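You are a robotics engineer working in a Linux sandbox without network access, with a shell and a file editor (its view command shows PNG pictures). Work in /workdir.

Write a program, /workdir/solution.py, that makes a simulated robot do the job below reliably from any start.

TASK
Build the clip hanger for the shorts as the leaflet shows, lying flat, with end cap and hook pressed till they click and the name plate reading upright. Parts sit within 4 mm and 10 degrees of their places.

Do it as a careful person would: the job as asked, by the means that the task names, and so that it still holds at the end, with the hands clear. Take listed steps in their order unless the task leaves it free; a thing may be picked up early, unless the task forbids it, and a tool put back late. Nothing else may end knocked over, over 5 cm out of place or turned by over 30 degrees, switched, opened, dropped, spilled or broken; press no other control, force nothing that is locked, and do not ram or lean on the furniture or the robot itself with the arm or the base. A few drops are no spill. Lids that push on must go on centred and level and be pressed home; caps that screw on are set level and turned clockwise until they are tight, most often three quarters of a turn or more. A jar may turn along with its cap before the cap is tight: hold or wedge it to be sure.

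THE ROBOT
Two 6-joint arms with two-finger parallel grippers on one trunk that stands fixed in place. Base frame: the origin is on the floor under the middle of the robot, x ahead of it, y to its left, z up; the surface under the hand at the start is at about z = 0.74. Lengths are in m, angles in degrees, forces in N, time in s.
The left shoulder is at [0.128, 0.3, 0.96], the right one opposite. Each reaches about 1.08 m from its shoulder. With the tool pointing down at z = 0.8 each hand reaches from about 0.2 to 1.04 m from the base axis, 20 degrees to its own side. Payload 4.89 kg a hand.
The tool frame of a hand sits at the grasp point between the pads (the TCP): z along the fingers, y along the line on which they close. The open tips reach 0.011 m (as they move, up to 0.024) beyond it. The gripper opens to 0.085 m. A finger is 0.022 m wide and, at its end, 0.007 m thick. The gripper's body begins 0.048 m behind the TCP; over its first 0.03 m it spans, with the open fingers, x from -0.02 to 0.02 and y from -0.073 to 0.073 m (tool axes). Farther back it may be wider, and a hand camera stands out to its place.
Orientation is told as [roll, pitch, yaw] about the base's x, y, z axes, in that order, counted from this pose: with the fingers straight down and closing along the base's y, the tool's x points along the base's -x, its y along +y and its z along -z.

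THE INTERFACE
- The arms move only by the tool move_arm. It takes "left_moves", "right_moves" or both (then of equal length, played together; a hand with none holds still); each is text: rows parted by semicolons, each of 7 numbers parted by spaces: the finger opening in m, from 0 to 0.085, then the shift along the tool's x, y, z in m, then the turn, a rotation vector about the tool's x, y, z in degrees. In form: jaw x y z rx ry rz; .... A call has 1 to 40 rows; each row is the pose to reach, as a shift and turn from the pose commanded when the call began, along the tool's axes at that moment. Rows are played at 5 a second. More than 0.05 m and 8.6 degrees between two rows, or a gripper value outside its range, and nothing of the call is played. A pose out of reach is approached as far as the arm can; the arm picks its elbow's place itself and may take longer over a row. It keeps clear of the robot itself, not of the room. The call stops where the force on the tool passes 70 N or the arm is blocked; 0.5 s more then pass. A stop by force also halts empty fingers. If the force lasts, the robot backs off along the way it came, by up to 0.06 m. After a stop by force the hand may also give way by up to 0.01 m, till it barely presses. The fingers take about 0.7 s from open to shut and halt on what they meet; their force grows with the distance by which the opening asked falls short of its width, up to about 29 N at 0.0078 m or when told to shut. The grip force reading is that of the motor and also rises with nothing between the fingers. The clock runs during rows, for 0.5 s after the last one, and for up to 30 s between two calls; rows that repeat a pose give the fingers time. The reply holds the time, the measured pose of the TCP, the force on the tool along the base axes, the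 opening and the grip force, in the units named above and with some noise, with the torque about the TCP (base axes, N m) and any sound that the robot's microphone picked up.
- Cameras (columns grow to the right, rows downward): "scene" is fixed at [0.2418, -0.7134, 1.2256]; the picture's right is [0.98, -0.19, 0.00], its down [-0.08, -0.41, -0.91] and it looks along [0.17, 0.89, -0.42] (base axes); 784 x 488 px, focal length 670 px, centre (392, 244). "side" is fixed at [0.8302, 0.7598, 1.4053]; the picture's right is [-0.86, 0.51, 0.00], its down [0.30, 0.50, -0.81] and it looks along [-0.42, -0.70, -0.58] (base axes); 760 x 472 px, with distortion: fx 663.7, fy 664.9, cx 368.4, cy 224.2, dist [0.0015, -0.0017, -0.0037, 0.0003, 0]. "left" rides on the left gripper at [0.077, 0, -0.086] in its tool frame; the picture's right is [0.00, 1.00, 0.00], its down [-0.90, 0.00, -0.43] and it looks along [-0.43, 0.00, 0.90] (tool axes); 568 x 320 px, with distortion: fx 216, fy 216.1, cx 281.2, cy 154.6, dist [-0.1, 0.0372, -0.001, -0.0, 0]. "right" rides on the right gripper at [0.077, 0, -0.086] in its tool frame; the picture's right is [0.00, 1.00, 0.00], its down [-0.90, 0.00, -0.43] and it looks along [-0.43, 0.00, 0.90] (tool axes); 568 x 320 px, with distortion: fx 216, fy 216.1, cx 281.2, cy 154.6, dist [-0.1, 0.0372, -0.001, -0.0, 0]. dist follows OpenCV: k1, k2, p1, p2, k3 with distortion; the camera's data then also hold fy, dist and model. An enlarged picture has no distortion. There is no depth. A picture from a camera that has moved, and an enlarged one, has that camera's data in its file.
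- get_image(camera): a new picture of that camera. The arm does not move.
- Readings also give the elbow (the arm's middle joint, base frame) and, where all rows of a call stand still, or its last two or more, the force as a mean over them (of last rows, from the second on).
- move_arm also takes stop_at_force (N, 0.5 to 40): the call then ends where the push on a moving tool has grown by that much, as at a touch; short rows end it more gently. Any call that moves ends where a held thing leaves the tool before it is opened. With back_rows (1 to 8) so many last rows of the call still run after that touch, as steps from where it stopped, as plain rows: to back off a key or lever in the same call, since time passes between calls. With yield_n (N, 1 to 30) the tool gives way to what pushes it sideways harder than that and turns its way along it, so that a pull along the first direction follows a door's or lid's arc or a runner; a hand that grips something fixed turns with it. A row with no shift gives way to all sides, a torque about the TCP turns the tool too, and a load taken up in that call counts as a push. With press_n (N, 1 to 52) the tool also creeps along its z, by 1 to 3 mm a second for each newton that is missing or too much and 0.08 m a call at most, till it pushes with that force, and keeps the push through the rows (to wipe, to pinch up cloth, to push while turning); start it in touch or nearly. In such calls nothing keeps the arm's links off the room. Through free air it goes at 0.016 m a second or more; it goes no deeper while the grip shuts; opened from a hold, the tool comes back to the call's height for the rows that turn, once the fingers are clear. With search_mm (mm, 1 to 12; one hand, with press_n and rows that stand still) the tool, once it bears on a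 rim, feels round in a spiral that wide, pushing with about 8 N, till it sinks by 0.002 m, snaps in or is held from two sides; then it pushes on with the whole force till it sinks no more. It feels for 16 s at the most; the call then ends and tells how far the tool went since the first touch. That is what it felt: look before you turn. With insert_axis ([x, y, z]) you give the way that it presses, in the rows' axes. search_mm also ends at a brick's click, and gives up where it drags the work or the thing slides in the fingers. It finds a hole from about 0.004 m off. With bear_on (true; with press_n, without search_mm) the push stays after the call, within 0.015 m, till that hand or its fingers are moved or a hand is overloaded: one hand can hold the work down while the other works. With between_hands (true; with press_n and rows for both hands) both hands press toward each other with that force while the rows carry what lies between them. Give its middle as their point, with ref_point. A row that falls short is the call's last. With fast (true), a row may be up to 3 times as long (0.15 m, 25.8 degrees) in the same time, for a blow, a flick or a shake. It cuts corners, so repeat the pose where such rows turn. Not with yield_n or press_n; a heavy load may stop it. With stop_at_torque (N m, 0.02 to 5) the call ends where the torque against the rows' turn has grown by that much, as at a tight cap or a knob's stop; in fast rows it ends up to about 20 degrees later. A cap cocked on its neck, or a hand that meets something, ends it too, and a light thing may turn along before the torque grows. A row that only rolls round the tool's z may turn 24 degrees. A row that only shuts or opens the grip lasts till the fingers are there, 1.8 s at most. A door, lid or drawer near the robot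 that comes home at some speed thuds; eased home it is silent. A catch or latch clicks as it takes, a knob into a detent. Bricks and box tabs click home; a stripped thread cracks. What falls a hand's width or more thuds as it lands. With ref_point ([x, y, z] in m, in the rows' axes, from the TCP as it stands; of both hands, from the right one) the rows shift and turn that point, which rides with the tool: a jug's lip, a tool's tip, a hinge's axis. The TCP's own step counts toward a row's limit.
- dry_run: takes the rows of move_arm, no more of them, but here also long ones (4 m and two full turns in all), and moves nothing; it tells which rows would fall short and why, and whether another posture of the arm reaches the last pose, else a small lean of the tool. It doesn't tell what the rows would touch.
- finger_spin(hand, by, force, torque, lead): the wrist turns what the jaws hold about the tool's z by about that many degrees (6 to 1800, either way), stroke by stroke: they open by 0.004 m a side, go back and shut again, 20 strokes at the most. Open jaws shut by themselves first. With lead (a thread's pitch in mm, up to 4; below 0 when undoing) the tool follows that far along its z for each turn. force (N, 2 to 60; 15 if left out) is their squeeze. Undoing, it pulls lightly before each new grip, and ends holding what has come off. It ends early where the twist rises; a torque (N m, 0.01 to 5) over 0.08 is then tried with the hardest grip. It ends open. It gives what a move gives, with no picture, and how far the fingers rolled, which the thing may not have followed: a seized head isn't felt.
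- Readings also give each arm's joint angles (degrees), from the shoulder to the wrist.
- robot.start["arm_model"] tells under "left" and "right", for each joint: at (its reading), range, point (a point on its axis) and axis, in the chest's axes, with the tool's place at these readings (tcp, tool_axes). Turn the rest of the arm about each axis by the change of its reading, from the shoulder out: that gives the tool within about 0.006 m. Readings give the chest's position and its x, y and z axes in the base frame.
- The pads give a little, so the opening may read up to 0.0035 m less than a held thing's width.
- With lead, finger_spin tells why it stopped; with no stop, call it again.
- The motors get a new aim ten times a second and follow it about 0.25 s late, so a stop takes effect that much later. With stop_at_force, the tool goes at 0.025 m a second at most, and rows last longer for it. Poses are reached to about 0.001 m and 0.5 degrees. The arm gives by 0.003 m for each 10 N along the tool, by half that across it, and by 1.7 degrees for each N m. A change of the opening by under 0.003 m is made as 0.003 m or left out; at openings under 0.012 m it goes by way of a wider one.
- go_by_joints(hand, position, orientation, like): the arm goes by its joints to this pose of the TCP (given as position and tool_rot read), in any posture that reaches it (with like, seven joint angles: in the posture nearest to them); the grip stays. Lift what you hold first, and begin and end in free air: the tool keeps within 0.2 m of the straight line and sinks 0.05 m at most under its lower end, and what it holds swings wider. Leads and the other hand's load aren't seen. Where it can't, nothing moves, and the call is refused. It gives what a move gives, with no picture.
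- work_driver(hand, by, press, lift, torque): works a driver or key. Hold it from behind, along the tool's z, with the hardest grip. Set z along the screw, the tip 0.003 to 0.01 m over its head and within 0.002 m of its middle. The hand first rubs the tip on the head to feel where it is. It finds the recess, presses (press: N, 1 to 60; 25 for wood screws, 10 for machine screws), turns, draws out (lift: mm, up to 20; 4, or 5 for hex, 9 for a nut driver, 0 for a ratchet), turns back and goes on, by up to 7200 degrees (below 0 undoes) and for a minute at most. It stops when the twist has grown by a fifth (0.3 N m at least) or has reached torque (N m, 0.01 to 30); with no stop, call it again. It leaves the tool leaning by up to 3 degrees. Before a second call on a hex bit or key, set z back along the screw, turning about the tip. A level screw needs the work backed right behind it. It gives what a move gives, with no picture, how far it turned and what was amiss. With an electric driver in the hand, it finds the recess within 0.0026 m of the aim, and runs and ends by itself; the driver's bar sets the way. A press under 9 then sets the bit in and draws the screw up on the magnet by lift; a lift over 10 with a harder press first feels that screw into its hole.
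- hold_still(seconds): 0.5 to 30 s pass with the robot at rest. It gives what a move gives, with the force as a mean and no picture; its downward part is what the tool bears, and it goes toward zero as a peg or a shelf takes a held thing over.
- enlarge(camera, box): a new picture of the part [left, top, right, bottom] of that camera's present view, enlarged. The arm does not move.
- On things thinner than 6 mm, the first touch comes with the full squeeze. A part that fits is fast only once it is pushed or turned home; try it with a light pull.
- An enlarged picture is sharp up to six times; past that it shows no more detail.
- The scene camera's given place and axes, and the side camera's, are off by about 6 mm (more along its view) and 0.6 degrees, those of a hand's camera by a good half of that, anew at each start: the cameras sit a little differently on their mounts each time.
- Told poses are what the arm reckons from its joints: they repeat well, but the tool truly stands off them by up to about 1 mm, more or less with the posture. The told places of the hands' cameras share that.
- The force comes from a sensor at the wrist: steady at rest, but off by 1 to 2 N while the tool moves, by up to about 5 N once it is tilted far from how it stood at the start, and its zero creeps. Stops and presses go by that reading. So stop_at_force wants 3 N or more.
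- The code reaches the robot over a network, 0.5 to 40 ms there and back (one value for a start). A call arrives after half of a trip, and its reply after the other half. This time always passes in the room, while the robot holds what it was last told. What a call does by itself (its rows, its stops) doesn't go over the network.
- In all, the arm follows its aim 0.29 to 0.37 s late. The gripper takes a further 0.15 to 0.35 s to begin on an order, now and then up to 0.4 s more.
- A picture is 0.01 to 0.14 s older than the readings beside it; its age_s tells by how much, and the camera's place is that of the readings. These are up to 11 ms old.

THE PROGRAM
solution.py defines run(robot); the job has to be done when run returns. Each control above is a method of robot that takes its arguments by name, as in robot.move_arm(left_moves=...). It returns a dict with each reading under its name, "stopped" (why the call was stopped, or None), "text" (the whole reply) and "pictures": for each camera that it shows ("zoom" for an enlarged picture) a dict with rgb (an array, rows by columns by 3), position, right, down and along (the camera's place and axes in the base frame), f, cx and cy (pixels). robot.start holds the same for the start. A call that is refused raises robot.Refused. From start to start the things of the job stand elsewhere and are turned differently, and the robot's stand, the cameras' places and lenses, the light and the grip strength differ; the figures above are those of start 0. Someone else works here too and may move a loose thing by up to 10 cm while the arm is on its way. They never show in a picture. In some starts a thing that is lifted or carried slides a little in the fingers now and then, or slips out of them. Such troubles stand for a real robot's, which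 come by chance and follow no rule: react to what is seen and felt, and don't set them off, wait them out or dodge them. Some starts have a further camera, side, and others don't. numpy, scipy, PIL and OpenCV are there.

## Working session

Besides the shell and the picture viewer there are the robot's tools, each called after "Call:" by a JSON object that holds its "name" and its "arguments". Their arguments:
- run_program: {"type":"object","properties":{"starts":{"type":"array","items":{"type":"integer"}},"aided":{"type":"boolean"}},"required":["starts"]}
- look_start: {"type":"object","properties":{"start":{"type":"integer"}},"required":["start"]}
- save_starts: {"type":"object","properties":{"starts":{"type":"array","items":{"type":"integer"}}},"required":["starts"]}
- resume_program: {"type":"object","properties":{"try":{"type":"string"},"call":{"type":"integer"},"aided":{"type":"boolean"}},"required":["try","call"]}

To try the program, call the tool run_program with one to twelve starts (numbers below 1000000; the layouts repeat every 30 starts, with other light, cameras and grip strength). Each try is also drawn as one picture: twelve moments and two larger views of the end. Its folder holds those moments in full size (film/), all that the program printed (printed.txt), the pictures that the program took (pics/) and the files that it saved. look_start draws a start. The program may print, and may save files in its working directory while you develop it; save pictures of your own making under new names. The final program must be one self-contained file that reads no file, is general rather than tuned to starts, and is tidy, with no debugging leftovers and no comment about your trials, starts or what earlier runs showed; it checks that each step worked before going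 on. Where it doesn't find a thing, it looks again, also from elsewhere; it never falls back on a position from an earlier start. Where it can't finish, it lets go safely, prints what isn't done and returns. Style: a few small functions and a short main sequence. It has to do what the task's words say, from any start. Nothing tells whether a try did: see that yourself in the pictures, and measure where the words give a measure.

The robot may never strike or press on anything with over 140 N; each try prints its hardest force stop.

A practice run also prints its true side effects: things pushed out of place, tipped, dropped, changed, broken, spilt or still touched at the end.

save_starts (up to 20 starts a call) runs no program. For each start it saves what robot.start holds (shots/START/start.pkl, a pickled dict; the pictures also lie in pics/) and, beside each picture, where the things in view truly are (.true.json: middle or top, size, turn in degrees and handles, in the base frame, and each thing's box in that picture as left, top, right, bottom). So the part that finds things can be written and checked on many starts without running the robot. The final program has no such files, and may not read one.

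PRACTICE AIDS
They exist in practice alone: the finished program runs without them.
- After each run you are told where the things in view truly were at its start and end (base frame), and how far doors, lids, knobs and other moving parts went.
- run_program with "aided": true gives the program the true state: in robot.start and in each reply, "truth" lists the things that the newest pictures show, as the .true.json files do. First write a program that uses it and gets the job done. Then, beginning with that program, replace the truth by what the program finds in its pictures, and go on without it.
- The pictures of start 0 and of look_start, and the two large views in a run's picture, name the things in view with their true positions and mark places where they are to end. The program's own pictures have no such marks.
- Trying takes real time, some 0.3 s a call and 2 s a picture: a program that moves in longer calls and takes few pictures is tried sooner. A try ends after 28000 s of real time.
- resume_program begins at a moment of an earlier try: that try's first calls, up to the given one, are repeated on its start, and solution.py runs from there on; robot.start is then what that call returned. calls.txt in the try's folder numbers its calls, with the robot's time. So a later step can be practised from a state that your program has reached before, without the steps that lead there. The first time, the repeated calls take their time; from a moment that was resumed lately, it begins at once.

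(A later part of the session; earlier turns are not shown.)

```bash
cd /workdir; ls runs/029_start47; sed -n '275,400p' runs/029_start47/debug.txt | grep -v "^   survey" | cut -c1-200 | sed 's/stopped in row.*changed by.*/STOP/'; cat runs/029_start47/printed.txt
```

```text
calls.txt
debug.txt
film
film.png
log.pkl
pics
printed.txt
solution.py
set_in right clip t=933/929
  find frame (right) pic 116 sc 0.85 ag 1.00 [488.8 -53.8 753.9  -1.   -0.    0. ] 0.96 | true [489. -54. 754.] yaw -91.0 tilt 90 z [746. 762.] | seat err 
  find right clip (right) pic 117 sc 0.96 ag 0.70 [ 381.2 -141.2  753.9  -64.1   -0.     0. ] 0.97 | true [ 381. -141.  754.] yaw -154.0 tilt 0 z [746. 762.] | seat err 
      t954 right [ 373.7 -125.9  748.9  -64.1   -0.     0. ] err [ 0.48  0.49 -0.35  0.4   0.   -0.  ] F [-0.2 -0.2 -0.2] w 32.5  
      t956 right [ 373.7 -125.9  748.9  -64.1   -0.     0. ] err [ 0.44  0.22 -0.35 -0.1   0.    0.1 ] F [-0.6 -0.9  0.3] w 22.0  
Looking again: the right hand lost its load
      t963 right [ 419.4 -175.7  775.9   -1.2    0.1    0. ] err [-0.09 -0.2  -0.55  0.    0.   -0.  ] F [-1.2 -0.4  0.4] w 0.0  stopped in row 1 (right hand): the held thing left the tool; the comma
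survey  t=963/929
lay_aside right clip t=979/975
  find right clip (right) pic 122 sc 0.87 ag 0.77 [ 435.5 -175.5  753.9    3.6   -0.     0. ] 0.96 | true [ 436. -175.  754.] yaw -86.0 tilt 0 z [746. 762.] | seat err 
      t1000 right [ 413.8 -176.8  748.9    3.6   -0.     0. ] err [ 0.18 -0.11 -0.05 -0.26  0.1  -0.1 ] F [-0.1 -0.2  0.2] w 31.9  
      t1002 right [ 413.8 -176.8  748.9    3.6   -0.     0. ] err [ 0.18 -0.11  0.05 -0.26  0.1  -0.1 ] F [-0.4 -0.2  0.2] w 22.0  
      t1009 right [ 355.9 -143.3  748.5   90.     0.     0. ] err [ 0.14  0.22  0.3   0.2   0.   -0.2 ] F [-0.6 -0.6  0.3] w 22.0  STOP
set_in sleeve t=1012/975
  find frame (right) pic 123 sc 0.86 ag 1.00 [488.6 -53.8 753.9  -0.9  -0.   -0. ] 0.96 | true [489. -54. 754.] yaw -91.0 tilt 90 z [746. 762.] | seat err 
  find sleeve (right) pic 124 sc 0.93 ag 1.00 [450.2 -51.7 753.9  89.6  -0.    0. ] 1.00 | true [450. -51. 754.] yaw -46.0 tilt 90 z [746. 762.] | seat err 
      t1024 right [450.2 -51.7 748.9  89.6  -0.    0. ] err [ 0.06 -0.16 -0.15  0.16  0.   -0.  ] F [-0.3 -0.7 -0.5] w 26.0  
      t1026 right [450.2 -51.7 748.9  89.6  -0.    0. ] err [ 0.06 -0.16 -0.05  0.16  0.   -0.  ] F [-0.5 -0.2 -0.2] w 15.2  
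      t1027 right [448.6 -53.1 749.9  89.1   0.   -0. ] err [-0.08  0.5  -0.2   0.18 -0.    0.  ] F [ 0.  -0.1  0.5] w 15.2  
      t1029 right [448.6 -53.1 748.4  89.1   0.   -0. ] err [ 0.12  0.41  0.5   0.18 -0.    0.  ] F [-0.5 -0.5  0.1] w 15.2  STOP
  find sleeve (right) pic 125 sc 0.91 ag 1.00 [448.  -53.3 753.9  89.2  -0.    0. ] 0.98 | true [448. -53. 754.] yaw -46.0 tilt 90 z [746. 762.] | seat err [-0.1  0.6  0.1]
set_in right clip t=1035/975
  find frame (right) pic 126 sc 0.86 ag 1.00 [488.7 -54.  753.9  -1.   -0.    0. ] 0.94 | true [489. -54. 754.] yaw -91.0 tilt 90 z [746. 762.] | seat err 
  find right clip (right) pic 127 sc 0.97 ag 0.80 [ 355.7 -121.6  753.9   90.2    0.    -0. ] 0.97 | true [ 356. -121.  754.] yaw 0.0 tilt 0 z [746. 762.] | seat err 
      t1045 right [ 355.8 -138.6  748.9   90.2    0.    -0. ] err [ 0.42 -0.36  0.45 -0.13  0.1  -0.1 ] F [-0.6 -0.1  0.5] w 31.9  
      t1047 right [ 355.8 -138.6  748.9   90.2    0.    -0. ] err [ 0.42 -0.32  0.35 -0.13  0.1   0.  ] F [-0.6 -0.2  0.2] w 22.0  
      t1054 right [ 420.1 -175.9  756.3   -1.    -0.     0. ] err [-0.3   0.04 -0.3  -0.13  0.    0.2 ] F [-0.5 -0.2  0.2] w 22.0  
      t1056 right [ 420.1 -175.9  748.8   -1.    -0.     0. ] err [-0.3   0.14  0.5  -0.13  0.    0.2 ] F [-0.4 -0.5 -0.4] w 22.0  
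  find right clip (right) pic 128 sc 0.96 ag 0.76 [ 436.4 -176.   753.9   -1.    -0.     0. ] 0.97 | true [ 436. -176.  754.] yaw -91.0 tilt 0 z [746. 762.] | seat err [-0.3  0.1 -0.1]
set_in left clip t=1060/975
  find frame (left) pic 129 sc 0.92 ag 1.00 [489.  -53.3 754.6  -0.8  -0.    0. ] 0.88 | true [489. -54. 754.] yaw -91.0 tilt 90 z [746. 762.] | seat err 
  find left clip (left) pic 130 sc 0.97 ag 0.79 [356.3  69.4 754.6 -90.5   0.    0. ] 0.97 | true [356.  68. 754.] yaw 179.0 tilt 0 z [746. 762.] | seat err 
      t1077 left [356.4  86.4 749.6 -90.5   0.    0. ] err [ 0.21  0.68  0.2   0.19 -0.1  -0.  ] F [0.6 0.4 0.6] w 32.5  
      t1078 left [356.4  86.4 749.6 -90.5   0.    0. ] err [-0.18 -0.33  0.4   0.19 -0.1  -0.  ] F [0.2 0.3 0.9] w 22.0  
      t1085 left [423.6  70.7 757.   -0.8  -0.    0. ] err [-0.18 -0.39 -0.3  -0.28 -0.1   0.2 ] F [ 1.1 -0.4  0.2] w 22.0  
      t1087 left [423.6  70.7 749.5  -0.8  -0.    0. ] err [-0.38 -0.39  0.3   0.22 -0.1   0.2 ] F [0.2 0.  0.9] w 22.0  STOP
  find left clip (left) pic 131 sc 0.96 ag 0.75 [441.6  70.5 754.6  -0.6  -0.   -0. ] 0.97 | true [441.  70. 754.] yaw -91.0 tilt 0 z [746. 762.] | seat err [0.8 0.1 0.2]
thread rod t=1063/1091
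  find frame (right) pic 132 sc 0.96 ag 1.00 [488.8 -54.3 753.9  -1.   -0.    0. ] 0.93 | true [489. -54. 754.] yaw -91.0 tilt 90 z [746. 762.] | seat err 
  find sleeve (right) pic 133 sc 0.88 ag 1.00 [447.8 -52.2 753.9  89.2  -0.    0. ] 0.96 | true [448. -53. 754.] yaw -38.0 tilt 90 z [746. 762.] | seat err [1.4 1.  0.2]
  find right clip (right) pic 134 sc 0.96 ag 0.76 [ 436.5 -176.1  753.9   -1.    -0.     0. ] 0.97 | true [ 436. -176.  754.] yaw -91.0 tilt 0 z [746. 762.] | seat err [-0.1  0.3 -0. ]
  find left clip (right) pic 135 sc 0.96 ag 0.73 [441.6  69.5 753.9  -0.9  -0.    0. ] 0.97 | true [441.  70. 754.] yaw -91.0 tilt 0 z [746. 762.] | seat err [0.7 0.  0.1]
  find rod (right) pic 136 sc 0.63 ag 0.82 [ 576.  -337.6  758.9   89.7   -0.    -0. ] 0.41 [ 573.4 -346.   749.5   89.8    0.1   -0. ] 0.92 | true [ 574. -347.  749.] yaw -179.0 tilt 90 z [742. 756.]
      t1121 right [ 573.3 -393.   744.1   89.8    0.1   -0. ] err [-0.01 -0.35  2.19 -0.17  0.1   0.05] F [-0.2 -0.8 -0.1] w 21.7  STOP
      t1123 right [ 573.6 -393.   746.3   89.6    0.2    0. ] err [ 0.14  0.34  0.3   0.   -0.1   0.1 ] F [-0.2 -0.2 -0.8] w 5.5  
      t1130 left [471.3  90.  776.6  -1.   -0.    0. ] err [-2.14  0.41 -1.8  -0.09  0.3   0.1 ] F [-0.1  0.5  0.2] w 0.0  
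      t1131 left [471.3  90.  764.9  -1.   -0.    0. ] err [ 0.89 -0.16  0.36 -0.09  0.   -0.2 ] F [ 1.1 -0.1  0.5] w 0.0  
      t1133 left [471.6  89.9 765.1  -1.   -0.   -0.1] err [ 0.32 -0.07 -3.05 -0.06  0.   -0.04] F [-1.3  1.2 11.5] w 0.0  
      t1136 right [ 442.1 -428.9  750.9   89.    -0.    -0. ] err [-0.46  0.03  0.36  0.11  0.    0.  ] F [ 0.3 -0.5 -1.4] w 5.5  
      t1147 right [ 445.7 -225.   752.1   89.    -0.    -0. ] err [-0.41 -0.48 -0.34  0.11  0.    0.2 ] F [-0.7 -0.3 -1.8] w 5.5  
      t1153 right [ 443.7 -341.6  748.4   89.    -0.    -0. ] err [-0.2  -0.07  0.36  0.11  0.2  -0.1 ] F [-0.7 -0.5 -0.1] w 23.9  
      t1154 right [ 443.7 -341.6  748.4   89.    -0.    -0. ] err [-0.4   0.09 -0.34  0.11  0.2  -0.2 ] F [-0.6 -0.1  0.2] w 14.1  
      t1161 right [ 445.7 -224.6  749.6   89.    -0.    -0. ] err [-0.25 -0.36 -0.25  0.11 -0.1   0.  ] F [ 0.1 -0.3 -1.7] w 14.1  
      t1163 right [ 445.9 -218.6  749.6   89.    -0.    -0. ] err [-0.89 -0.06 -0.25  0.11  0.    0.  ] F [-0.2 -2.  -1.2] w 14.1  
press_cap end cap t=1165/1166
  find frame (left) pic 138 sc 0.93 ag 1.00 [489.2 -53.4 754.6  -0.9  -0.    0. ] 0.94 | true [489. -54. 754.] yaw -91.0 tilt 90 z [746. 762.] | seat err 
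  find end cap (left) pic 139 sc 0.96 ag 0.64 [372.6 179.4 753.4  89.9   0.   -0. ] 0.84 | true [372. 179. 753.] yaw 90.0 tilt 90 z [746. 759.] | seat err 
      t1181 left [372.6 183.4 748.6  89.9   0.   -0. ] err [ 0.55  0.21  0.   -0.21 -0.   -0.2 ] F [0.7 0.2 0.8] w 26.0  
      t1183 left [372.6 183.4 748.6  89.9   0.   -0. ] err [ 0.55  0.11  0.   -0.21 -0.   -0.2 ] F [0.7 0.4 0.9] w 15.6  
      t1189 right [ 446.4 -241.8  775.9   89.1   -0.    -0. ] err [ 0.23  0.32 -0.14 -0.15  0.    0.3 ] F [-0.3 -0.5  0.2] w 0.0  
      t1191 right [ 446.4 -241.8  749.1   89.1   -0.    -0. ] err [-0.18 -0.46  0.3  -0.15 -0.2  -0.1 ] F [-0.9 -0.3 -0.5] w 0.0  
      t1193 right [ 446.5 -235.8  749.1   89.1   -0.    -0. ] err [-0.08 -0.47  0.   -0.15 -0.2  -0.1 ] F [-1.3 -0.3  0.2] w 0.0  
      t1196 left [451.9 131.2 749.8  89.1  -0.   -0. ] err [-0.06  0.22  0.1   0.05  0.2   0.2 ] F [1.  0.1 0.9] w 15.6  
      t1199 left [451.8 119.2 749.8  89.1  -0.   -0. ] err [-0.66 -0.17 -0.2   0.05  0.2   0.2 ] F [0.2 0.7 0. ] w 15.6  
      t1200 left [451.7 116.2 749.8  89.1  -0.   -0. ] err [ 0.31 -0.23 -0.4   0.05 -0.2  -0.1 ] F [0.3 0.7 0.6] w 15.6  
      t1201 left [451.7 114.2 749.8  89.1  -0.   -0. ] err [ 0.35  0.19  0.1   0.05 -0.3   0.  ] F [0.3 2.  0.5] w 15.6  
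      t1202 left [451.7 112.2 749.8  89.1  -0.   -0. ] err [ 1.63  0.37 -0.1   0.15 -0.5   0.  ] F [0.1 5.6 0.2] w 15.6  
      t1203 left [451.6 110.2 749.8  89.1  -0.   -0. ] err [ 3.12 -0.13 -0.5   0.15 -0.7   0.  ] F [-0.1  9.1  0.8] w 15.6  
      t1204 left [451.6 108.2 749.8  89.1  -0.   -0. ] err [ 3.31  0.14 -0.3   0.15 -0.7   0.  ] F [ 0.  10.1  0.2] w 15.6 snap 
      t1206 left [451.7 112.2 749.8  89.1  -0.   -0. ] err [ 0.58  0.36  0.    0.05 -0.4   0.  ] F [ 0.3  3.9 -0.8] w 15.6  
set_in cube t=1210/1208
  find frame (right) pic 140 sc 0.93 ag 1.00 [489.2 -54.9 753.9  -1.   -0.    0. ] 0.97 | true [489. -55. 754.] yaw -91.0 tilt 90 z [746. 762.] | seat err 
  find cube (right) pic 141 sc 0.92 ag 1.00 [ 525.9 -312.4  753.9   89.9   -0.    -0. ] 1.00 | true [ 526. -312.  754.] yaw 180.0 tilt 90 z [746. 762.] | seat err 
      t1229 right [ 525.9 -316.9  748.9  -90.1    0.     0. ] err [ 0.14  0.11  0.16 -0.12 -0.2   0.1 ] F [-0.3 -0.8 -0.6] w 26.0  
      t1230 right [ 525.9 -316.9  748.9  -90.1    0.     0. ] err [ 0.11  0.04  0.26 -0.12  0.1  -0.3 ] F [-0.5 -0.6 -0.4] w 16.0  
      t1238 right [553.3 -56.1 756.2  -1.   -0.    0. ] err [-0.43  0.34  0.1   0.04 -0.2   0.1 ] F [ 0.  -0.3  0.1] w 16.0  
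      t1239 right [553.3 -56.1 748.7  -1.   -0.    0. ] err [-0.33  0.44  0.7   0.04 -0.2   0.1 ] F [-0.4 -0.7  0.3] w 16.0  STOP
  find cube (right) pic 143 sc 0.84 ag 1.00 [548.7 -55.3 753.9  89.   -0.   -0. ] 1.00 | true [549. -55. 754.] yaw -91.0 tilt 90 z [746. 762.] | seat err [-0.   0.7  0.1]
press_hook hook t=1248/1214
  find frame (left) pic 145 sc 0.95 ag 1.00 [489.  -54.4 754.6  -1.1  -0.   -0. ] 0.92 | true [489. -55. 754.] yaw -91.0 tilt 90 z [746. 762.] | seat err 
  find cube (left) pic 146 sc 0.86 ag 1.00 [548.9 -54.5 754.6  89.1   0.   -0. ] 1.00 | true [549. -55. 754.] yaw -91.0 tilt 90 z [746. 762.] | seat err [0.4 1.  0.2]
  find hook (left) pic 148 sc 0.87 ag 1.00 [583.9 170.3 756.6   0.1   0.    0. ] 0.83 [583.9 170.3 756.4   0.    0.2   0.1] 0.83 | true [585. 169. 756.] yaw -90.0 tilt 90 z [751. 761.] | seat err 
      t1272 left [576.1 170.3 752.1   0.1   0.    0. ] err [-0.15 -0.09  0.2  -0.08  0.2   0.1 ] F [0.9 0.  0.9] w 21.3  
      t1274 left [576.1 170.3 752.1   0.1   0.    0. ] err [-0.15 -0.09  0.2  -0.08  0.2   0.1 ] F [ 0.8 -0.1  0.9] w 4.7  
      t1283 right [482.  -54.2 754.1  -1.1 -30.   -0. ] err [ 0.06  0.3   0.15  0.13 -0.2  -0.02] F [ 0.3 -1.4 -1.6] w 35.2  
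      t1284 right [486.5 -54.3 754.1  -1.1 -30.   -0. ] err [ 0.24 -0.09  0.05  0.22 -0.2   0.03] F [ 0.8 -1.2 -1.2] w 35.2  
      t1288 left [608.  -56.5 750.3  -1.1  -0.   -0. ] err [0.29 0.14 0.7  0.15 0.   0.2 ] F [ 1.  -0.3  0.4] w 4.7  
      t1291 left [576.  -56.  750.3  -1.1  -0.   -0. ] err [-0.61 -0.27 -0.    0.15  0.    0.2 ] F [0.4 0.5 0.3] w 4.7  
      t1292 left [573.  -55.9 750.3  -1.1  -0.   -0. ] err [ 0.19 -0.21 -0.3   0.15  0.    0.2 ] F [0.8 0.3 0.4] w 4.7  
      t1293 left [571.  -55.9 750.3  -1.1  -0.   -0. ] err [0.43 0.46 0.2  0.25 0.1  0.2 ] F [ 2.7  0.1 -0.2] w 4.7  
      t1294 left [569.  -55.8 750.3  -1.1  -0.   -0. ] err [0.95 0.28 0.2  0.15 0.3  0.3 ] F [ 4.7 -1.4 -0.1] w 4.7  
      t1295 left [567.  -55.8 750.3  -1.1  -0.   -0. ] err [2.15 0.42 0.3  0.15 0.3  0.2 ] F [ 6.5 -1.5 -0.4] w 4.7  
      t1296 left [565.  -55.8 750.3  -1.1  -0.   -0. ] err [3.05 0.4  0.4  0.15 0.3  0.2 ] F [10.1 -1.2 -1. ] w 4.7  
      t1297 left [563.  -55.7 750.3  -1.1  -0.   -0. ] err [4.29 0.48 0.5  0.15 0.2  0.2 ] F [12.2 -0.8 -1.1] w 4.7  
      t1299 left [561.  -55.7 750.3  -1.1  -0.   -0. ] err [4.69 0.45 0.8  0.15 0.2  0.2 ] F [17.2 -0.5 -2.6] w 4.7  
      t1300 left [559.  -55.6 750.3  -1.1  -0.   -0. ] err [6.19 0.5  0.5  0.15 0.2  0.1 ] F [16.9 -0.5 -0.3] w 4.7  
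      t1301 left [557.  -55.6 750.3  -1.1  -0.   -0. ] err [6.88 0.68 0.6  0.25 0.2  0.1 ] F [22.3 -0.6 -2.7] w 4.7  
      t1302 left [555.  -55.6 750.3  -1.1  -0.   -0. ] err [7.68 0.76 0.8  0.25 0.2  0.1 ] F [23.  -1.7 -1.2] w 4.7  
      t1303 left [553.  -55.5 750.3  -1.1  -0.   -0. ] err [8.58 0.84 1.3  0.25 0.2  0.1 ] F [27.1 -1.2 -1.3] w 4.7  
      t1304 left [551.  -55.5 750.3  -1.1  -0.   -0. ] err [8.79 1.06 1.3  0.25 0.4  0.  ] F [29.8 -1.4 -3.1] w 4.7 snap 
      t1307 left [569.  -55.8 750.3  -1.1  -0.   -0. ] err [0.09 0.14 0.3  0.05 0.7  0.  ] F [ 1.6 -0.8  0.2] w 4.7  
set_in name plate t=1312/1310
  find frame (right) pic 150 sc 0.95 ag 1.00 [487.7 -54.6 753.9  -1.1  -0.    0. ] 0.97 | true [488. -54. 754.] yaw -91.0 tilt 90 z [746. 762.] | seat err 
  find name plate (right) pic 151 sc 0.80 ag 0.81 [ 525.4 -262.8  751.9  -90.3   -0.    -0. ] 1.00 | true [ 526. -263.  752.] yaw -90.0 tilt 0 z [746. 758.] | seat err 
      t1327 right [ 525.4 -262.8  751.9  -90.3   -0.    -0. ] err [-0.2  -0.72 -0.34  0.27  0.2   0.  ] F [-0.1  0.   0.3] w 25.6  
      t1328 right [ 525.4 -262.8  751.9  -90.3   -0.    -0. ] err [-0.2  -0.72 -0.24 -0.23  0.2   0.  ] F [ 0.3  0.1 -0.5] w 14.8  
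DROP name plate at 0.60 [ 514.8 -134.   777.1  -90.8    0.     0. ]
drop sleeve
Looking again: the right hand lost its load
drop right clip
Looking again: the right hand lost its load
drop rod
Looking again: the right hand lost its load
Looking again: the part does not go in
Looking again: the sleeve is off its place
Looking again: the left clip is off its place
Looking again: the right hand lost its load
Looking again: the right hand lost its load
Looking again: the left hand lost its load
Looking again: the right hand lost its load
Looking again: the right hand lost its load
drop name plate
Looking again: the right hand lost its load
The hanger is built.
real 2434 moves 598 pics 167
```

```bash
cd /workdir && cat mk.sh && wc -l src/*.py && cat src/a_geom.py src/b_view.py
```

```text
#!/bin/bash
cd /workdir; cat src/a_geom.py src/b_view.py src/c_parts.py src/d_arm.py src/e_job.py > clean.py
if [ "$1" = clean ]; then cp clean.py solution.py; else cat clean.py src/z_debug.py > solution.py; fi
python3 -c "import solution"; wc -l clean.py
  107 src/a_geom.py
   97 src/b_view.py
  154 src/c_parts.py
  174 src/d_arm.py
  342 src/e_job.py
   32 src/t_drop.py
   21 src/t_near.py
   26 src/t_play.py
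   13 src/t_reach.py
   20 src/t_tip.py
   74 src/z_debug.py
 1060 total
"""Builds the clip hanger of the leaflet, lying flat on the green mat.

Lengths are in mm and angles in degrees. A pose is a 4 x 4 matrix. The frame's own x points
to the hook and its y to the end cap; every other part is gripped across its own y.
"""
from collections import Counter
from contextlib import suppress
from dataclasses import dataclass

import cv2
import numpy as np
from scipy.ndimage import gaussian_filter, gaussian_filter1d
from scipy.optimize import least_squares
from scipy.spatial.transform import Rotation

TABLE = 740                     # about where the work surface is
MAT = (210, 340, 6)             # half depth, half width and thickness of the mat
MAT_RGB = np.array([75.0, 115.0, 95.0])
GRID = 20                       # spacing of the lines on the mat
CONTRAST = np.array([[0.3, 1, 0], [0.4, -1, 1], [0.3, 0, -1]])   # brightness and two colour differences
TIP = 24                        # from the TCP to the tips of nearly shut fingers
PAD = 11                        # half the width of a finger
OPEN = 85
CARRY = 30                      # height of the fingertips at which a load clears all on the mat


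class Trouble(Exception):
    """A step did not go as planned."""


# ---------------------------------------------------------------- geometry

def pose(x=0.0, y=0.0, z=0.0, yaw=0.0, pitch=0.0, roll=0.0):
    matrix = np.eye(4)
    matrix[:3, :3] = Rotation.from_euler("ZYX", [yaw, pitch, roll], degrees=True).as_matrix()
    matrix[:3, 3] = x, y, z
    return matrix


def numbers(matrix):
    """The x, y, z, yaw, pitch and roll of a pose."""
    return np.append(matrix[:3, 3], Rotation.from_matrix(matrix[:3, :3]).as_euler("ZYX", degrees=True))


def inverse(matrix):
    return np.linalg.inv(matrix)


def at(matrix, points):
    """Points given in a pose's own axes, in the outer ones."""
    return np.asarray(points, float) @ matrix[:3, :3].T + matrix[:3, 3]


def wrap(angle, period=360):
    return (angle + period / 2) % period - period / 2


def box(x0, x1, y0, y1):
    """Corners, counterclockwise as in all outlines."""
    return np.array([(x0, y0), (x1, y0), (x1, y1), (x0, y1)], float)


def mirrored(*corners):
    """The outline whose half on the -y side has these corners."""
    return np.array([*corners, *[(x, -y) for x, y in corners[::-1]]], float)


def wire(half, *path):
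    """The outline of a band of this half width along a path."""
    path = np.array(path, float)
    steps = np.diff(path, axis=0)
    sides = steps[:, ::-1] * [1, -1] / np.linalg.norm(steps, axis=1)[:, None]
    mitre = np.vstack([sides[:1], sides]) + np.vstack([sides, sides[-1:]])
    mitre *= 2 * half / (mitre ** 2).sum(axis=1)[:, None]
    return np.vstack([path + mitre, (path - mitre)[::-1]])


def lifted(points, z=0.0):
    return np.insert(np.asarray(points, float), 2, z, axis=-1)


def rim(outline, z=0.0):
    """Points along an outline, about 1 mm apart, and the outward normals there."""
    points, normals = [], []
    for start, end in zip(outline, np.roll(outline, -1, axis=0)):
        length = np.linalg.norm(end - start)
        for share in (np.arange(int(length)) + 0.5) / max(int(length), 1):
            points.append(start + share * (end - start))
            normals.append((end - start)[::-1] * [1, -1] / length)
    return lifted(points, z), lifted(normals)


def raster(middle, half_x, half_y, step):
    """A field of points round a pose: rows run along its x, columns along its y."""
    x, y = np.meshgrid(*(np.arange(-round(h / step), round(h / step) + 1) * step for h in (half_x, half_y)), indexing="ij")
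    return at(middle, np.dstack([x, y, 0 * x]))


def room(outlines, points):
    """How far each point lies outside all of the outlines, seen from above; within one, that is below 0."""
    corner = np.array([-200, -1000])
    free = np.ones((2000, 1600), np.uint8)
    for outline in outlines:
        cv2.fillPoly(free, [np.int32(np.round(outline[:, :2] - corner))], 0)
    x, y = np.moveaxis(np.int32(np.round(np.clip(points[..., :2] - corner, 0, [1599, 1999]))), -1, 0)
    return (cv2.distanceTransform(free, cv2.DIST_L2, 5) - cv2.distanceTransform(1 - free, cv2.DIST_L2, 5))[y, x]


# ---------------------------------------------------------------- pictures

class View:
    """A picture, its colours evened out by the mat's, and its camera as corrected by `mount`."""

    def __init__(self, picture, mount=np.eye(4)):
        rgb = picture["rgb"].astype(np.float32)
        green = (rgb[..., 1] > 1.15 * rgb[..., 0] + 3) & (rgb[..., 1] > rgb[..., 2])
        self.rgb = rgb * (MAT_RGB / np.median(rgb[green], axis=0)).astype(np.float32) if green.mean() > 0.03 else rgb
        self.focal, self.centre = picture["f"], np.array([picture["cx"], picture["cy"]])
        self.told = pose(*1000 * np.array(picture["position"]))
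        self.told[:3, :3] = Rotation.from_matrix(np.transpose([picture[k] for k in ("right", "down", "along")])).as_matrix()
        self.correct(mount)

    def correct(self, mount):
        self.camera = self.told @ mount
        self.eye = self.camera[:3, 3]
        return self

    def pixels(self, points):
        rays = (points - self.eye) @ self.camera[:3, :3]
        return self.centre + self.focal * rays[..., :2] / rays[..., 2:]

    def ground(self, pixels, z):
        rays = lifted((pixels - self.centre) / self.focal, 1) @ self.camera[:3, :3].T
        return self.eye + rays * (z - self.eye[2]) / rays[..., 2:]

    def sample(self, points):
        """Colours at a 2-d field of points; NaN outside the picture."""
        return cv2.remap(self.rgb, self.pixels(points).astype(np.float32), None, cv2.INTER_LINEAR, borderValue=[np.nan] * 3)


def mosaic(views, points):
    """Colours at the points, each from the view that looks most straight down on it."""
    colours = np.array([view.sample(points) for view in views])
    slant = np.array([np.linalg.norm(points - view.eye, axis=-1) for view in views]) + 1e4 * np.isnan(colours[..., 0])
    return np.take_along_axis(colours, slant.argmin(axis=0)[None, ..., None], 0)[0]


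def likeness(colours, colour):
    """How well each pixel matches a kind of surface, 0 to 1."""
    r, g, b = np.moveaxis(np.log(colours + 8), -1, 0)

    def over(value, limit, soft):
        return np.nan_to_num(np.clip((value - limit) / soft + 0.5, 0, 1))

    grey = over(r - g, -0.13, 0.12) * over(b - r, -0.14, 0.08) * over(r - b, -0.25, 0.1)
    return {"mat": over(g - r, 0.13, 0.12) * over(g - b, 0.02, 0.06),
            "wood": over(r - b, 0.42, 0.2) * over(g - r, -0.6, 0.1),
            "red": over(r - g, 0.7, 0.2),
            "blue": over(b - g, 0.13, 0.1) * over(b - r, 0.25, 0.1),
            "grey": grey,
            "black": grey * over(-g, -4.65, 0.3),
            "metal": grey * over(g, 4.4, 0.3)}[colour].astype(np.float32)


def grid_lines(view, mat):
    """Pixels on the mat's printed lines: those across its x, and those across its y."""
    middle = view.ground(np.array(view.rgb.shape[1::-1]) / 2, mat[2, 3])
    step = 0.25
    points = raster(pose(*middle, numbers(mat)[3]), 100, 100, step)
    colours = np.nan_to_num(view.sample(points))
    bare = cv2.erode(likeness(cv2.blur(colours, (9, 9)), "mat"), np.ones((21, 21))) > 0.5
    light = np.log(colours.sum(axis=-1) + 10)
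    for axis, (image, mask, field) in enumerate([(light, bare, points), (light.T, bare.T, points.swapaxes(0, 1))]):
        strips = gaussian_filter1d(gaussian_filter1d(image, 8, axis=1)[:, ::16], 2, axis=0)
        flanks = np.maximum(np.roll(strips, 7, axis=0), np.roll(strips, -7, axis=0))
        before, here, after = strips[:-2], strips[1:-1], strips[2:]
        peak = (here > before) & (here >= after) & (mask[:, ::16] & (strips > flanks + 0.02))[1:-1]
        shift = (before - after)[peak] / (before - 2 * here + after)[peak] / 2
        yield view.pixels(field[1:-1, ::16][peak] + np.outer(shift * step, mat[:3, axis]))


def fit_mount(views, mat):
    """The camera's error on its mount and the mat's pose that put all views' lines on one grid, and how nearly."""
    lines = [list(grid_lines(view, mat)) for view in views]

    def across(guess):
        mount, plane = pose(*guess[:6]), mat @ pose(0, 0, *guess[6:8])
        return [np.concatenate([view.correct(mount).ground(seen[axis], plane[2, 3]) - plane[:3, 3]
                                for view, seen in zip(views, lines)]) @ plane[:3, axis] for axis in (0, 1)]

    def phases(guess):
        return np.array([np.exp(2j * np.pi * values / GRID).mean() for values in across(guess)])

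    def misfit(guess, scale):
        off = np.concatenate([wrap(values - start, GRID) for values, start in zip(across(guess), guess[8:])])
        return np.append(scale * np.arctan(off / scale), guess[:8] / [5, 5, 5, 0.5, 0.5, 0.5, 5, 5])

    shifts = [np.array([a, b, 0, 0, 0, 0, 0, 0]) for a in range(-12, 13, 2) for b in range(-12, 13, 2)]
    guess = max(shifts, key=lambda shift: abs(phases(shift)).sum() - shift @ shift / 1000)
    guess = np.append(guess, np.angle(phases(guess)) / (2 * np.pi) * GRID)
    for scale in (3, 1, 0.4):
        guess = least_squares(misfit, guess, args=(scale,)).x
    return pose(*guess[:6]), mat @ pose(0, 0, *guess[6:8]), np.median(abs(misfit(guess, 10)))
```

```bash
cd /workdir && cat src/c_parts.py src/d_arm.py
```

```text
# ---------------------------------------------------------------- parts

@dataclass(eq=False)
class Part:
    """A part of the hanger. Its origin lies at half its height, on the axis of its hole or pin."""
    name: str
    colour: str
    outline: np.ndarray
    top: float                  # height over the origin at which the outline is seen
    rise: float                 # height of the origin over the mat before it is built in
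    seat: np.ndarray            # pose in the frame's axes when the hanger is built
    zone: np.ndarray = None     # what has to be free to fit it, in the frame's axes
    grip: np.ndarray = None     # pose of the fingertips in the part's axes
    width: float = 16           # opening of the fingers then
    period: float = 360         # turn after which it is the same
    marks: tuple = ()           # what tells its ends apart: where it is light (#), or where it is at all (o)
    place: np.ndarray = None    # pose at which it was last seen
    tipped: bool = False        # whether it then lay on a wrong side
    seated: bool = False

    def footprint(self):
        return at(self.place, lifted(self.outline))

    def overlap(self, outlines):
        """How deep it reaches into any of these outlines, seen from above."""
        return -room(outlines, at(self.place, rim(self.outline)[0])).min()

    def span(self, grip):
        """The opening of the fingers that grip it at this pose in its axes: across it, or end to end."""
        return self.width if abs(grip[1, 1]) > 0.5 else np.ptp(self.outline[:, 0])

    def turns(self, step):
        """The turns to try when looking for it, so fine that its ends move by `step` each time."""
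        period = 180 if self.marks else self.period
        return np.linspace(0, period, 4 * int(np.radians(period) * abs(self.outline).max() / step / 4 + 1), endpoint=False)


def make_parts():
    """The parts in the leaflet's order."""
    frame = mirrored((8, -30), (-16.5, -135), (-50, -135), (-50, -153), (-10, -153), (-3, -151), (1, -146), (50, -30))
    hook = wire(1.9, (-55.3, 0), (5.5, 0), (16.6, -13.7), (27.7, -20.2), (40.6, -20.2), (50.1, -12.1),
                (53.3, 0), (50.1, 12.1), (40.6, 20.2), (27.3, 20.2))
    rod = mirrored((-170.3, -4), (-166.5, -5), (-152.5, -5), (-152.5, -2.1), (164.5, -2.1), (168, -1.3))
    cap = mirrored((-9.5, -7.8), (4.5, -7.8), (9.5, -3.8))
    text = ("      ###  #   #  ###  ####  ##### ###      ",
            "     ## ## #   # ## ## #  ##   #  ## ##     ",
            "     ##    #   # #   # #  ##   #  ##        ",
            "      #### ##### #   # ####    #   ####     ",
            "     #   # #   # ## ## #  #    #  #   #     ",
            "      ###  #   #  ###  #  ##   #   ###      ")
    label = (" " * 44,) * 4 + text + (" " * 44,) * 5
    return [Part("frame", "wood", frame, 7.7, 8, pose()),
            Part("sleeve", "black", box(-111, 111, -8, 8), 7.7, 8, pose(-40, yaw=90),
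                 box(-70, -10, -135, 135), pose(z=-5), period=180),
            *[Part(f"{side} clip", "grey", box(-29, 29, -10.8, 10.8), 8, 8, pose(-50, y),
                   box(-85, -20, y - 32, y + 32), pose(-17, 0, -5), 22, marks=(" ####",))
              for side, y in (("right", -123), ("left", 123))],
            Part("rod", "metal", rod, 1.1, 13, pose(-40, -3.5, yaw=90),
                 box(-68, -12, -520, 170), pose(-47, 0, -5.5), 6, marks=("o" + " " * 17, "o" * 18, "o" + " " * 17)),
            Part("end cap", "black", cap, 0, 6.8, pose(-40, 162.5, yaw=90),
                 box(-68, -12, -205, 205), pose(4, 0, -4.8), 15.5, marks=("ooooo ", *["oooooo"] * 3, "ooooo ")),
            Part("cube", "red", box(-8, 8, -8, 8), 7.7, 8, pose(59.5),
                 box(50, 80, -30, 30), pose(4.5, 0, -5), period=180),
            Part("hook", "metal", hook, 0.9, 10, pose(90),
                 box(-30, 190, -40, 40), pose(-7.8, 0, -4.5), 5),
            Part("name plate", "blue", box(-22, 22, -7.5, 7.5), 5.7, 6, pose(21, z=9, yaw=-90),
                 box(10, 32, -25, 25), pose(), 15, marks=label)]


def stencil(outline, yaw, step):
    """Weights that average over an outline, and weights that average over a border round it."""
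    half = int((np.linalg.norm(outline, axis=1).max() + 8) / step)
    corners = at(pose(yaw=yaw), lifted(outline))[:, 1::-1] / step + half
    fine = cv2.fillPoly(np.zeros((6 * half + 3,) * 2, np.uint8), [np.round(3 * corners + 1).astype(np.int32)], 255)
    inside = cv2.resize(fine, (2 * half + 1,) * 2, interpolation=cv2.INTER_AREA).astype(np.float32)
    gap = cv2.distanceTransform((inside < 64).astype(np.uint8), cv2.DIST_L2, 3) * step
    border = ((gap > 2.5) & (gap < 7)).astype(np.float32)
    return inside / inside.sum(), border / border.sum()


def match(views, part, middle, half, step, turns, others):
    """Score and pose of a part's best match in a level field round a pose, leaving out the other parts."""
    field = raster(middle @ pose(z=part.top), *half, step)
    colours = mosaic(views, field)
    free = room([other.footprint() for other in others if other.colour != "wood"], field) > step
    fit = likeness(colours, part.colour) * free
    clean = 1 - np.maximum(fit, likeness(colours, "grey") * free) - np.isnan(colours[..., 0])
    found = []
    for yaw in turns:
        scores = sum(cv2.filter2D(image, -1, weights, borderType=cv2.BORDER_CONSTANT)
                     for image, weights in zip((fit, 1.5 * clean), stencil(part.outline, yaw, step))) - 1.5
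        found.append((scores.max(), yaw, np.unravel_index(scores.argmax(), scores.shape)))
    score, yaw, cell = max(found)
    return score, right_way(views, part, middle @ pose(*at(inverse(middle), field[cell])[:2], yaw=yaw))[0]


def right_way(views, part, place):
    """The pose or its reverse, whichever the part's marks agree with, and how well they do."""
    if not part.marks:
        return place, 1
    half = part.outline.max(axis=0)
    colours = mosaic(views, raster(place @ pose(z=part.top), *half + 1, 0.25))
    image = likeness(colours, part.colour) if "o" in part.marks[0] else np.nan_to_num(colours)[..., 1]
    marks = np.float32([[sign != " " for sign in row] for row in part.marks[::-1]]).T
    marks = cv2.GaussianBlur(cv2.resize(marks, np.int32(8 * half[::-1]), interpolation=cv2.INTER_NEAREST), (0, 0), 1.5)
    ahead, reverse = (cv2.matchTemplate(image, way, cv2.TM_CCOEFF_NORMED).max() for way in (marks, marks[::-1, ::-1]))
    return (place, ahead) if ahead > reverse else (place @ pose(yaw=180), reverse)


def hole_axis(view, place):
    """Which axis of the cube its hole runs along: the face at that end is the most uneven."""
    faces = place @ pose(8, pitch=90), place @ pose(0, 8, yaw=90, pitch=90), place @ pose(z=8)
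    light = [np.log(view.sample(raster(face, 3, 4.5, 0.25)).sum(axis=-1) + 1) for face in faces]
    return np.argmax([abs(np.diff(gaussian_filter(face, 3), 2)).mean() for face in light])


def edges(view, part, place, reach):
    """Points of a part's outline, where the picture shows its edge beside them, and which way is out."""
    points, normals = rim(part.outline, part.top)
    world, out = at(place, points), normals @ place[:3, :3].T
    sight = (view.eye - world) / (view.eye - world)[:, 2:]
    offsets = np.arange(-reach - 1.5, reach + 1.6, 0.1)
    colours = view.sample(world[:, None] + out[:, None] * offsets[:, None])
    seen = ~np.isnan(colours).any(axis=(1, 2)) & ((sight * out).sum(axis=1) * part.top < 0.5)
    colours = gaussian_filter1d(np.nan_to_num(colours), 1, axis=0)
    blur = max(2.5, 7 * (view.eye[2] - place[2, 3]) / view.focal)
    change = np.linalg.norm(gaussian_filter1d(colours, blur, axis=1, order=1) @ CONTRAST, axis=-1)
    inside = likeness(gaussian_filter1d(colours, blur, axis=1), part.colour)
    score = change[:, 15:-15] * inside[:, 5:-25] * (1.3 - inside[:, 25:-5])
    found = offsets[15:-15][score.argmax(axis=1)]
    found[score.max(axis=1) < 0.2] = np.nan
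    return points[seen], (world + out * found[:, None])[seen], out[seen]


def refine(views, part, place, level=True):
    """Fits a part's outline to the edges in the views. Gives the pose and the share of the outline that fits."""
    spread = np.array([20, 20, 0.001, 20, 0.001, 0.001] if level else [20, 20, 10, 20, 5, np.ptp(part.outline[:, 1]) / 15])
    for reach in (3, 2, 1.5, 1):
        seen = [(view.eye, *edges(view, part, place, reach)) for view in views]

        def misfit(change, scale):
            offs = []
            for eye, points, found, out in seen:
                world = at(place @ pose(*change * spread), points)
                level_with = eye + (world - eye) * (found[:, 2:] - eye[2]) / (world[:, 2:] - eye[2])
                offs.append(np.nan_to_num(((found - level_with) * out).sum(axis=1), nan=reach))
            return np.append(scale * np.arctan(np.concatenate(offs) / scale), 3 * change)

        change = least_squares(misfit, np.zeros(6), args=(reach / 3,)).x
        offs = misfit(change, 10)[:-6]
        place = place @ pose(*change * spread)
    return place, np.sum(abs(offs) < 0.6) / max(len(offs), 20)


# ---------------------------------------------------------------- arms

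class Arm:
    """One arm. Its pose is that of the fingertips' middle; unturned, it closes along y, camera toward the robot."""

    def __init__(self, robot, name):
        self.robot, self.name, self.side = robot, name, 1 if name == "left" else -1
        self.reply, self.jaw = robot.start, OPEN
        self.held, self.origin = 0, None        # the width of its load, and the pose at which it took it
        self.pose = self.measured()
        self.lens = robot.start["pictures"][name]
        self.camera = inverse(self.pose) @ View(self.lens).told
        self.shoulder = 1000 * np.add(robot.start["arm_model"][name]["point"][0], robot.start["chest position"])
        self.mount, self.mat = np.eye(4), pose(550, 0, TABLE + MAT[2])

    def read(self, what):
        return np.array(self.reply[f"{self.name}_{what}"], float)

    def measured(self):
        return pose(*1000 * self.read("position"), *self.read("tool_rot")[::-1]) @ pose(z=-TIP)

    def opening(self):
        return 1000 * float(self.read("width"))

    def wrist(self, place):
        """How far the last joint stands from the middle of its range at this pose."""
        x, y, _ = place[:3, 3] - self.shoulder
        return wrap(numbers(place)[3] - np.degrees(np.arctan2(y, x) + self.side * np.arcsin(min(1, 134 / np.hypot(x, y)))))

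    def path(self, goal, step):
        """Poses along the straight way to a pose, turning the way round that the wrist can."""
        start, way = numbers(self.pose), numbers(goal) - numbers(self.pose)
        turn = self.wrist(goal) - self.wrist(self.pose)
        way[3] = turn + wrap(way[3] - turn)
        count = int(np.ceil(max(np.linalg.norm(way[:3]) / step, np.linalg.norm(way[3:]) / 7, 1)))
        return [pose(*start + way * k / count) for k in range(1, count + 1)]

    def rows(self, path):
        tool, rows = pose(z=TIP, pitch=180), []
        for place in path:
            change = inverse(self.pose @ tool) @ place @ tool
            values = [self.jaw / 1000, *change[:3, 3] / 1000, *Rotation.from_matrix(change[:3, :3]).as_rotvec(degrees=True)]
            rows.append(" ".join(f"{value:.5f}" for value in values))
        return {f"{self.name}_moves": ";".join(rows)}

    def can(self, goal):
        return "fall short" not in self.robot.dry_run(**self.rows(self.path(goal, 40)[::-4][::-1]))["text"]

    def move(self, goal, jaw=None, step=40, rest=1, loaded=False, **options):
        """Goes straight to a pose. Tells why the call was stopped, if it was."""
        self.jaw = self.jaw if jaw is None else jaw
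        path = self.path(goal, min(step, 20) if self.held else step) + [goal] * rest
        while path:
            now, path = path[:40], path[40:]
            self.reply = self.robot.move_arm(**self.rows(now), **options)
            self.follow(now[-1], loaded or path)
            if self.opening() < self.held - 2.5:
                self.held = 0
                raise Trouble(f"the {self.name} hand lost its load")
            if self.reply["stopped"]:
                return self.reply["stopped"]
        return None

    def follow(self, commanded, strained):
        """Keeps track of the commanded pose, from which the next rows count, by blending the readings in."""
        error = numbers(inverse(commanded) @ self.measured())
        trust = 1 if self.reply["stopped"] else 0 if strained else 1 if np.linalg.norm(error) > 2 else 0.3
        self.pose = commanded @ pose(*trust * error)

    def reach(self, goal, slack=8, **options):
        """A move through free air, which has to arrive."""
        stopped = self.move(goal, **options)
        if stopped or np.linalg.norm((self.pose - goal)[:3, 3]) > slack:
            raise Trouble(f"the {self.name} hand did not get where it should: {stopped or 'out of reach'}")

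    def above(self, place, height=CARRY):
        """A pose, raised where it is lower than this over the mat."""
        return pose(z=max(0, self.mat[2, 3] + height - place[2, 3])) @ place

    def rise(self):
        if self.above(self.pose)[2, 3] > self.pose[2, 3] + 2:
            self.reach(self.above(self.pose), step=15, rest=0)

    def travel(self, goal, **options):
        """Rises clear of all on the mat, and goes to a pose or as near over it as stays clear."""
        self.rise()
        self.reach(self.above(goal), **options)

    def lower(self, goal, **options):
        """Goes to a pose on the mat from above, feeling for anything in the way."""
        self.travel(goal, **options)
        self.reach(goal, slack=3, step=5, stop_at_force=5)

    def grasp(self, hand, width):
        """Grips something of about this width at a pose, or as near over it as the fingertips get."""
        self.travel(hand, jaw=width + (10 if width > 10 else 16))
        touched = self.move(hand, step=5, stop_at_force=5)
        self.move(self.pose if touched else hand, jaw=0, rest=3)
        if not 0.55 * width < self.opening() < 1.2 * width + 2:
            self.release()
            raise Trouble(f"the {self.name} hand missed its grip")
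        self.held = self.opening()

    def release(self):
        self.held = 0
        self.move(self.pose, jaw=min(OPEN, self.opening() + 10), rest=2)
        self.rise()

    def put_down(self, hand):
        """Lowers the load to about this pose of the hand, till it bears on something, and lets go."""
        self.move(pose(z=-0.5) @ hand, step=3, stop_at_force=4)
        self.release()

    def withdraw(self):
        """Puts any load back where it came from, and takes the hand off the work."""
        if self.held:
            with suppress(Trouble):
                self.lower(pose(z=8) @ self.origin)
                self.put_down(self.origin)
        if self.held:
            self.release()
        self.stand_by()

    def stand_by(self):
        home = pose(420, self.side * 500, 1000)
        if np.linalg.norm(self.pose - home) > 5:
            self.travel(home, jaw=OPEN)

    def picture(self, points):
        """An enlarged picture of these points. The camera's place is reckoned from the hand's, so the two agree."""
        size = np.array(self.lens["rgb"].shape[1::-1])
        lens = np.array([[self.lens["f"], 0, self.lens["cx"]], [0, self.lens["f"], self.lens["cy"]], [0, 0, 1]])
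        rays = at(inverse(self.pose @ self.camera @ self.mount), points)
        pixels = cv2.projectPoints(rays, np.zeros(3), np.zeros(3), lens, np.array(self.lens.get("dist", np.zeros(5))))[0][:, 0]
        corners = [*np.clip(pixels.min(axis=0), 0, size - 40), *np.clip(pixels.max(axis=0), 40, size)]
        zoom = self.robot.enlarge(camera=self.name, box=[int(c) for c in corners])["pictures"]["zoom"]
        return View({**zoom, "position": (self.measured() @ self.camera)[:3, 3] / 1000}, self.mount)

    def look(self, spot, half, eye):
        """A picture of a field round a pose, from a point in that pose's axes, or higher where the leaflet is near."""
        near_leaflet = max(0, at(inverse(self.mat) @ spot, eye)[0] - 0.7 * MAT[0])
        eye = np.add(eye, [0, 0, max(0, 1.5 * near_leaflet + 150 - eye[2])])
        hand = spot @ pose(pitch=11 + np.degrees(np.arctan2(eye[0], eye[2])))
        hand[:3, 3] += at(spot, eye) - (hand @ self.camera)[:3, 3]
        self.rise()
        if self.move(self.above(hand), jaw=OPEN, rest=2):
            raise Trouble(f"the {self.name} hand was stopped on its way to look")
        return self.picture(at(spot, lifted(box(-half[0], half[0], -half[1], half[1]))))

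    def find_mat(self):
        """Finds the mat roughly, from high above."""
        points = raster(self.mat, 400, 600, 4)
        for x in (420, 500, 340):
            self.reach(pose(x, 0, 1080), rest=2)
            green = likeness(self.picture(points[::100, ::150].reshape(-1, 3)).sample(points), "mat") > 0.5
            x, y, z = points[cv2.morphologyEx(np.uint8(green), cv2.MORPH_OPEN, np.ones((3, 3))) > 0].T
            if len(x) > MAT[0] * MAT[1] / 10:
                return pose(x.max() - MAT[0], (y.min() + y.max()) / 2, z[0])
        raise Trouble("the mat is not in sight")

    def calibrate(self, mat):
        """Finds how the camera sits on the hand, and the mat's height, from views of the mat's grid."""
        self.mat = mat
        for shift in (0, -40, 40):
            views = [self.look(mat @ pose(x + shift, self.side * y, yaw=self.side * yaw), (0.38 * eye[2], 0.8 * eye[2]), eye)
                     for x, y, yaw, eye in ((0, 220, 0, (-50, 0, 260)), (80, 200, 0, (20, 0, 170)), (90, -20, 0, (-85, 0, 160)),
                                            (70, 120, 30, (-30, 0, 160)), (70, 120, -50, (-30, 0, 160)), (70, 120, -120, (-30, 0, 160)))]
            mount, plane, error = fit_mount(views, mat)
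            if error < 0.4:
                self.mount, self.mat = mount, plane
                return
        raise Trouble(f"the {self.name} camera could not be set by the mat's grid")
```

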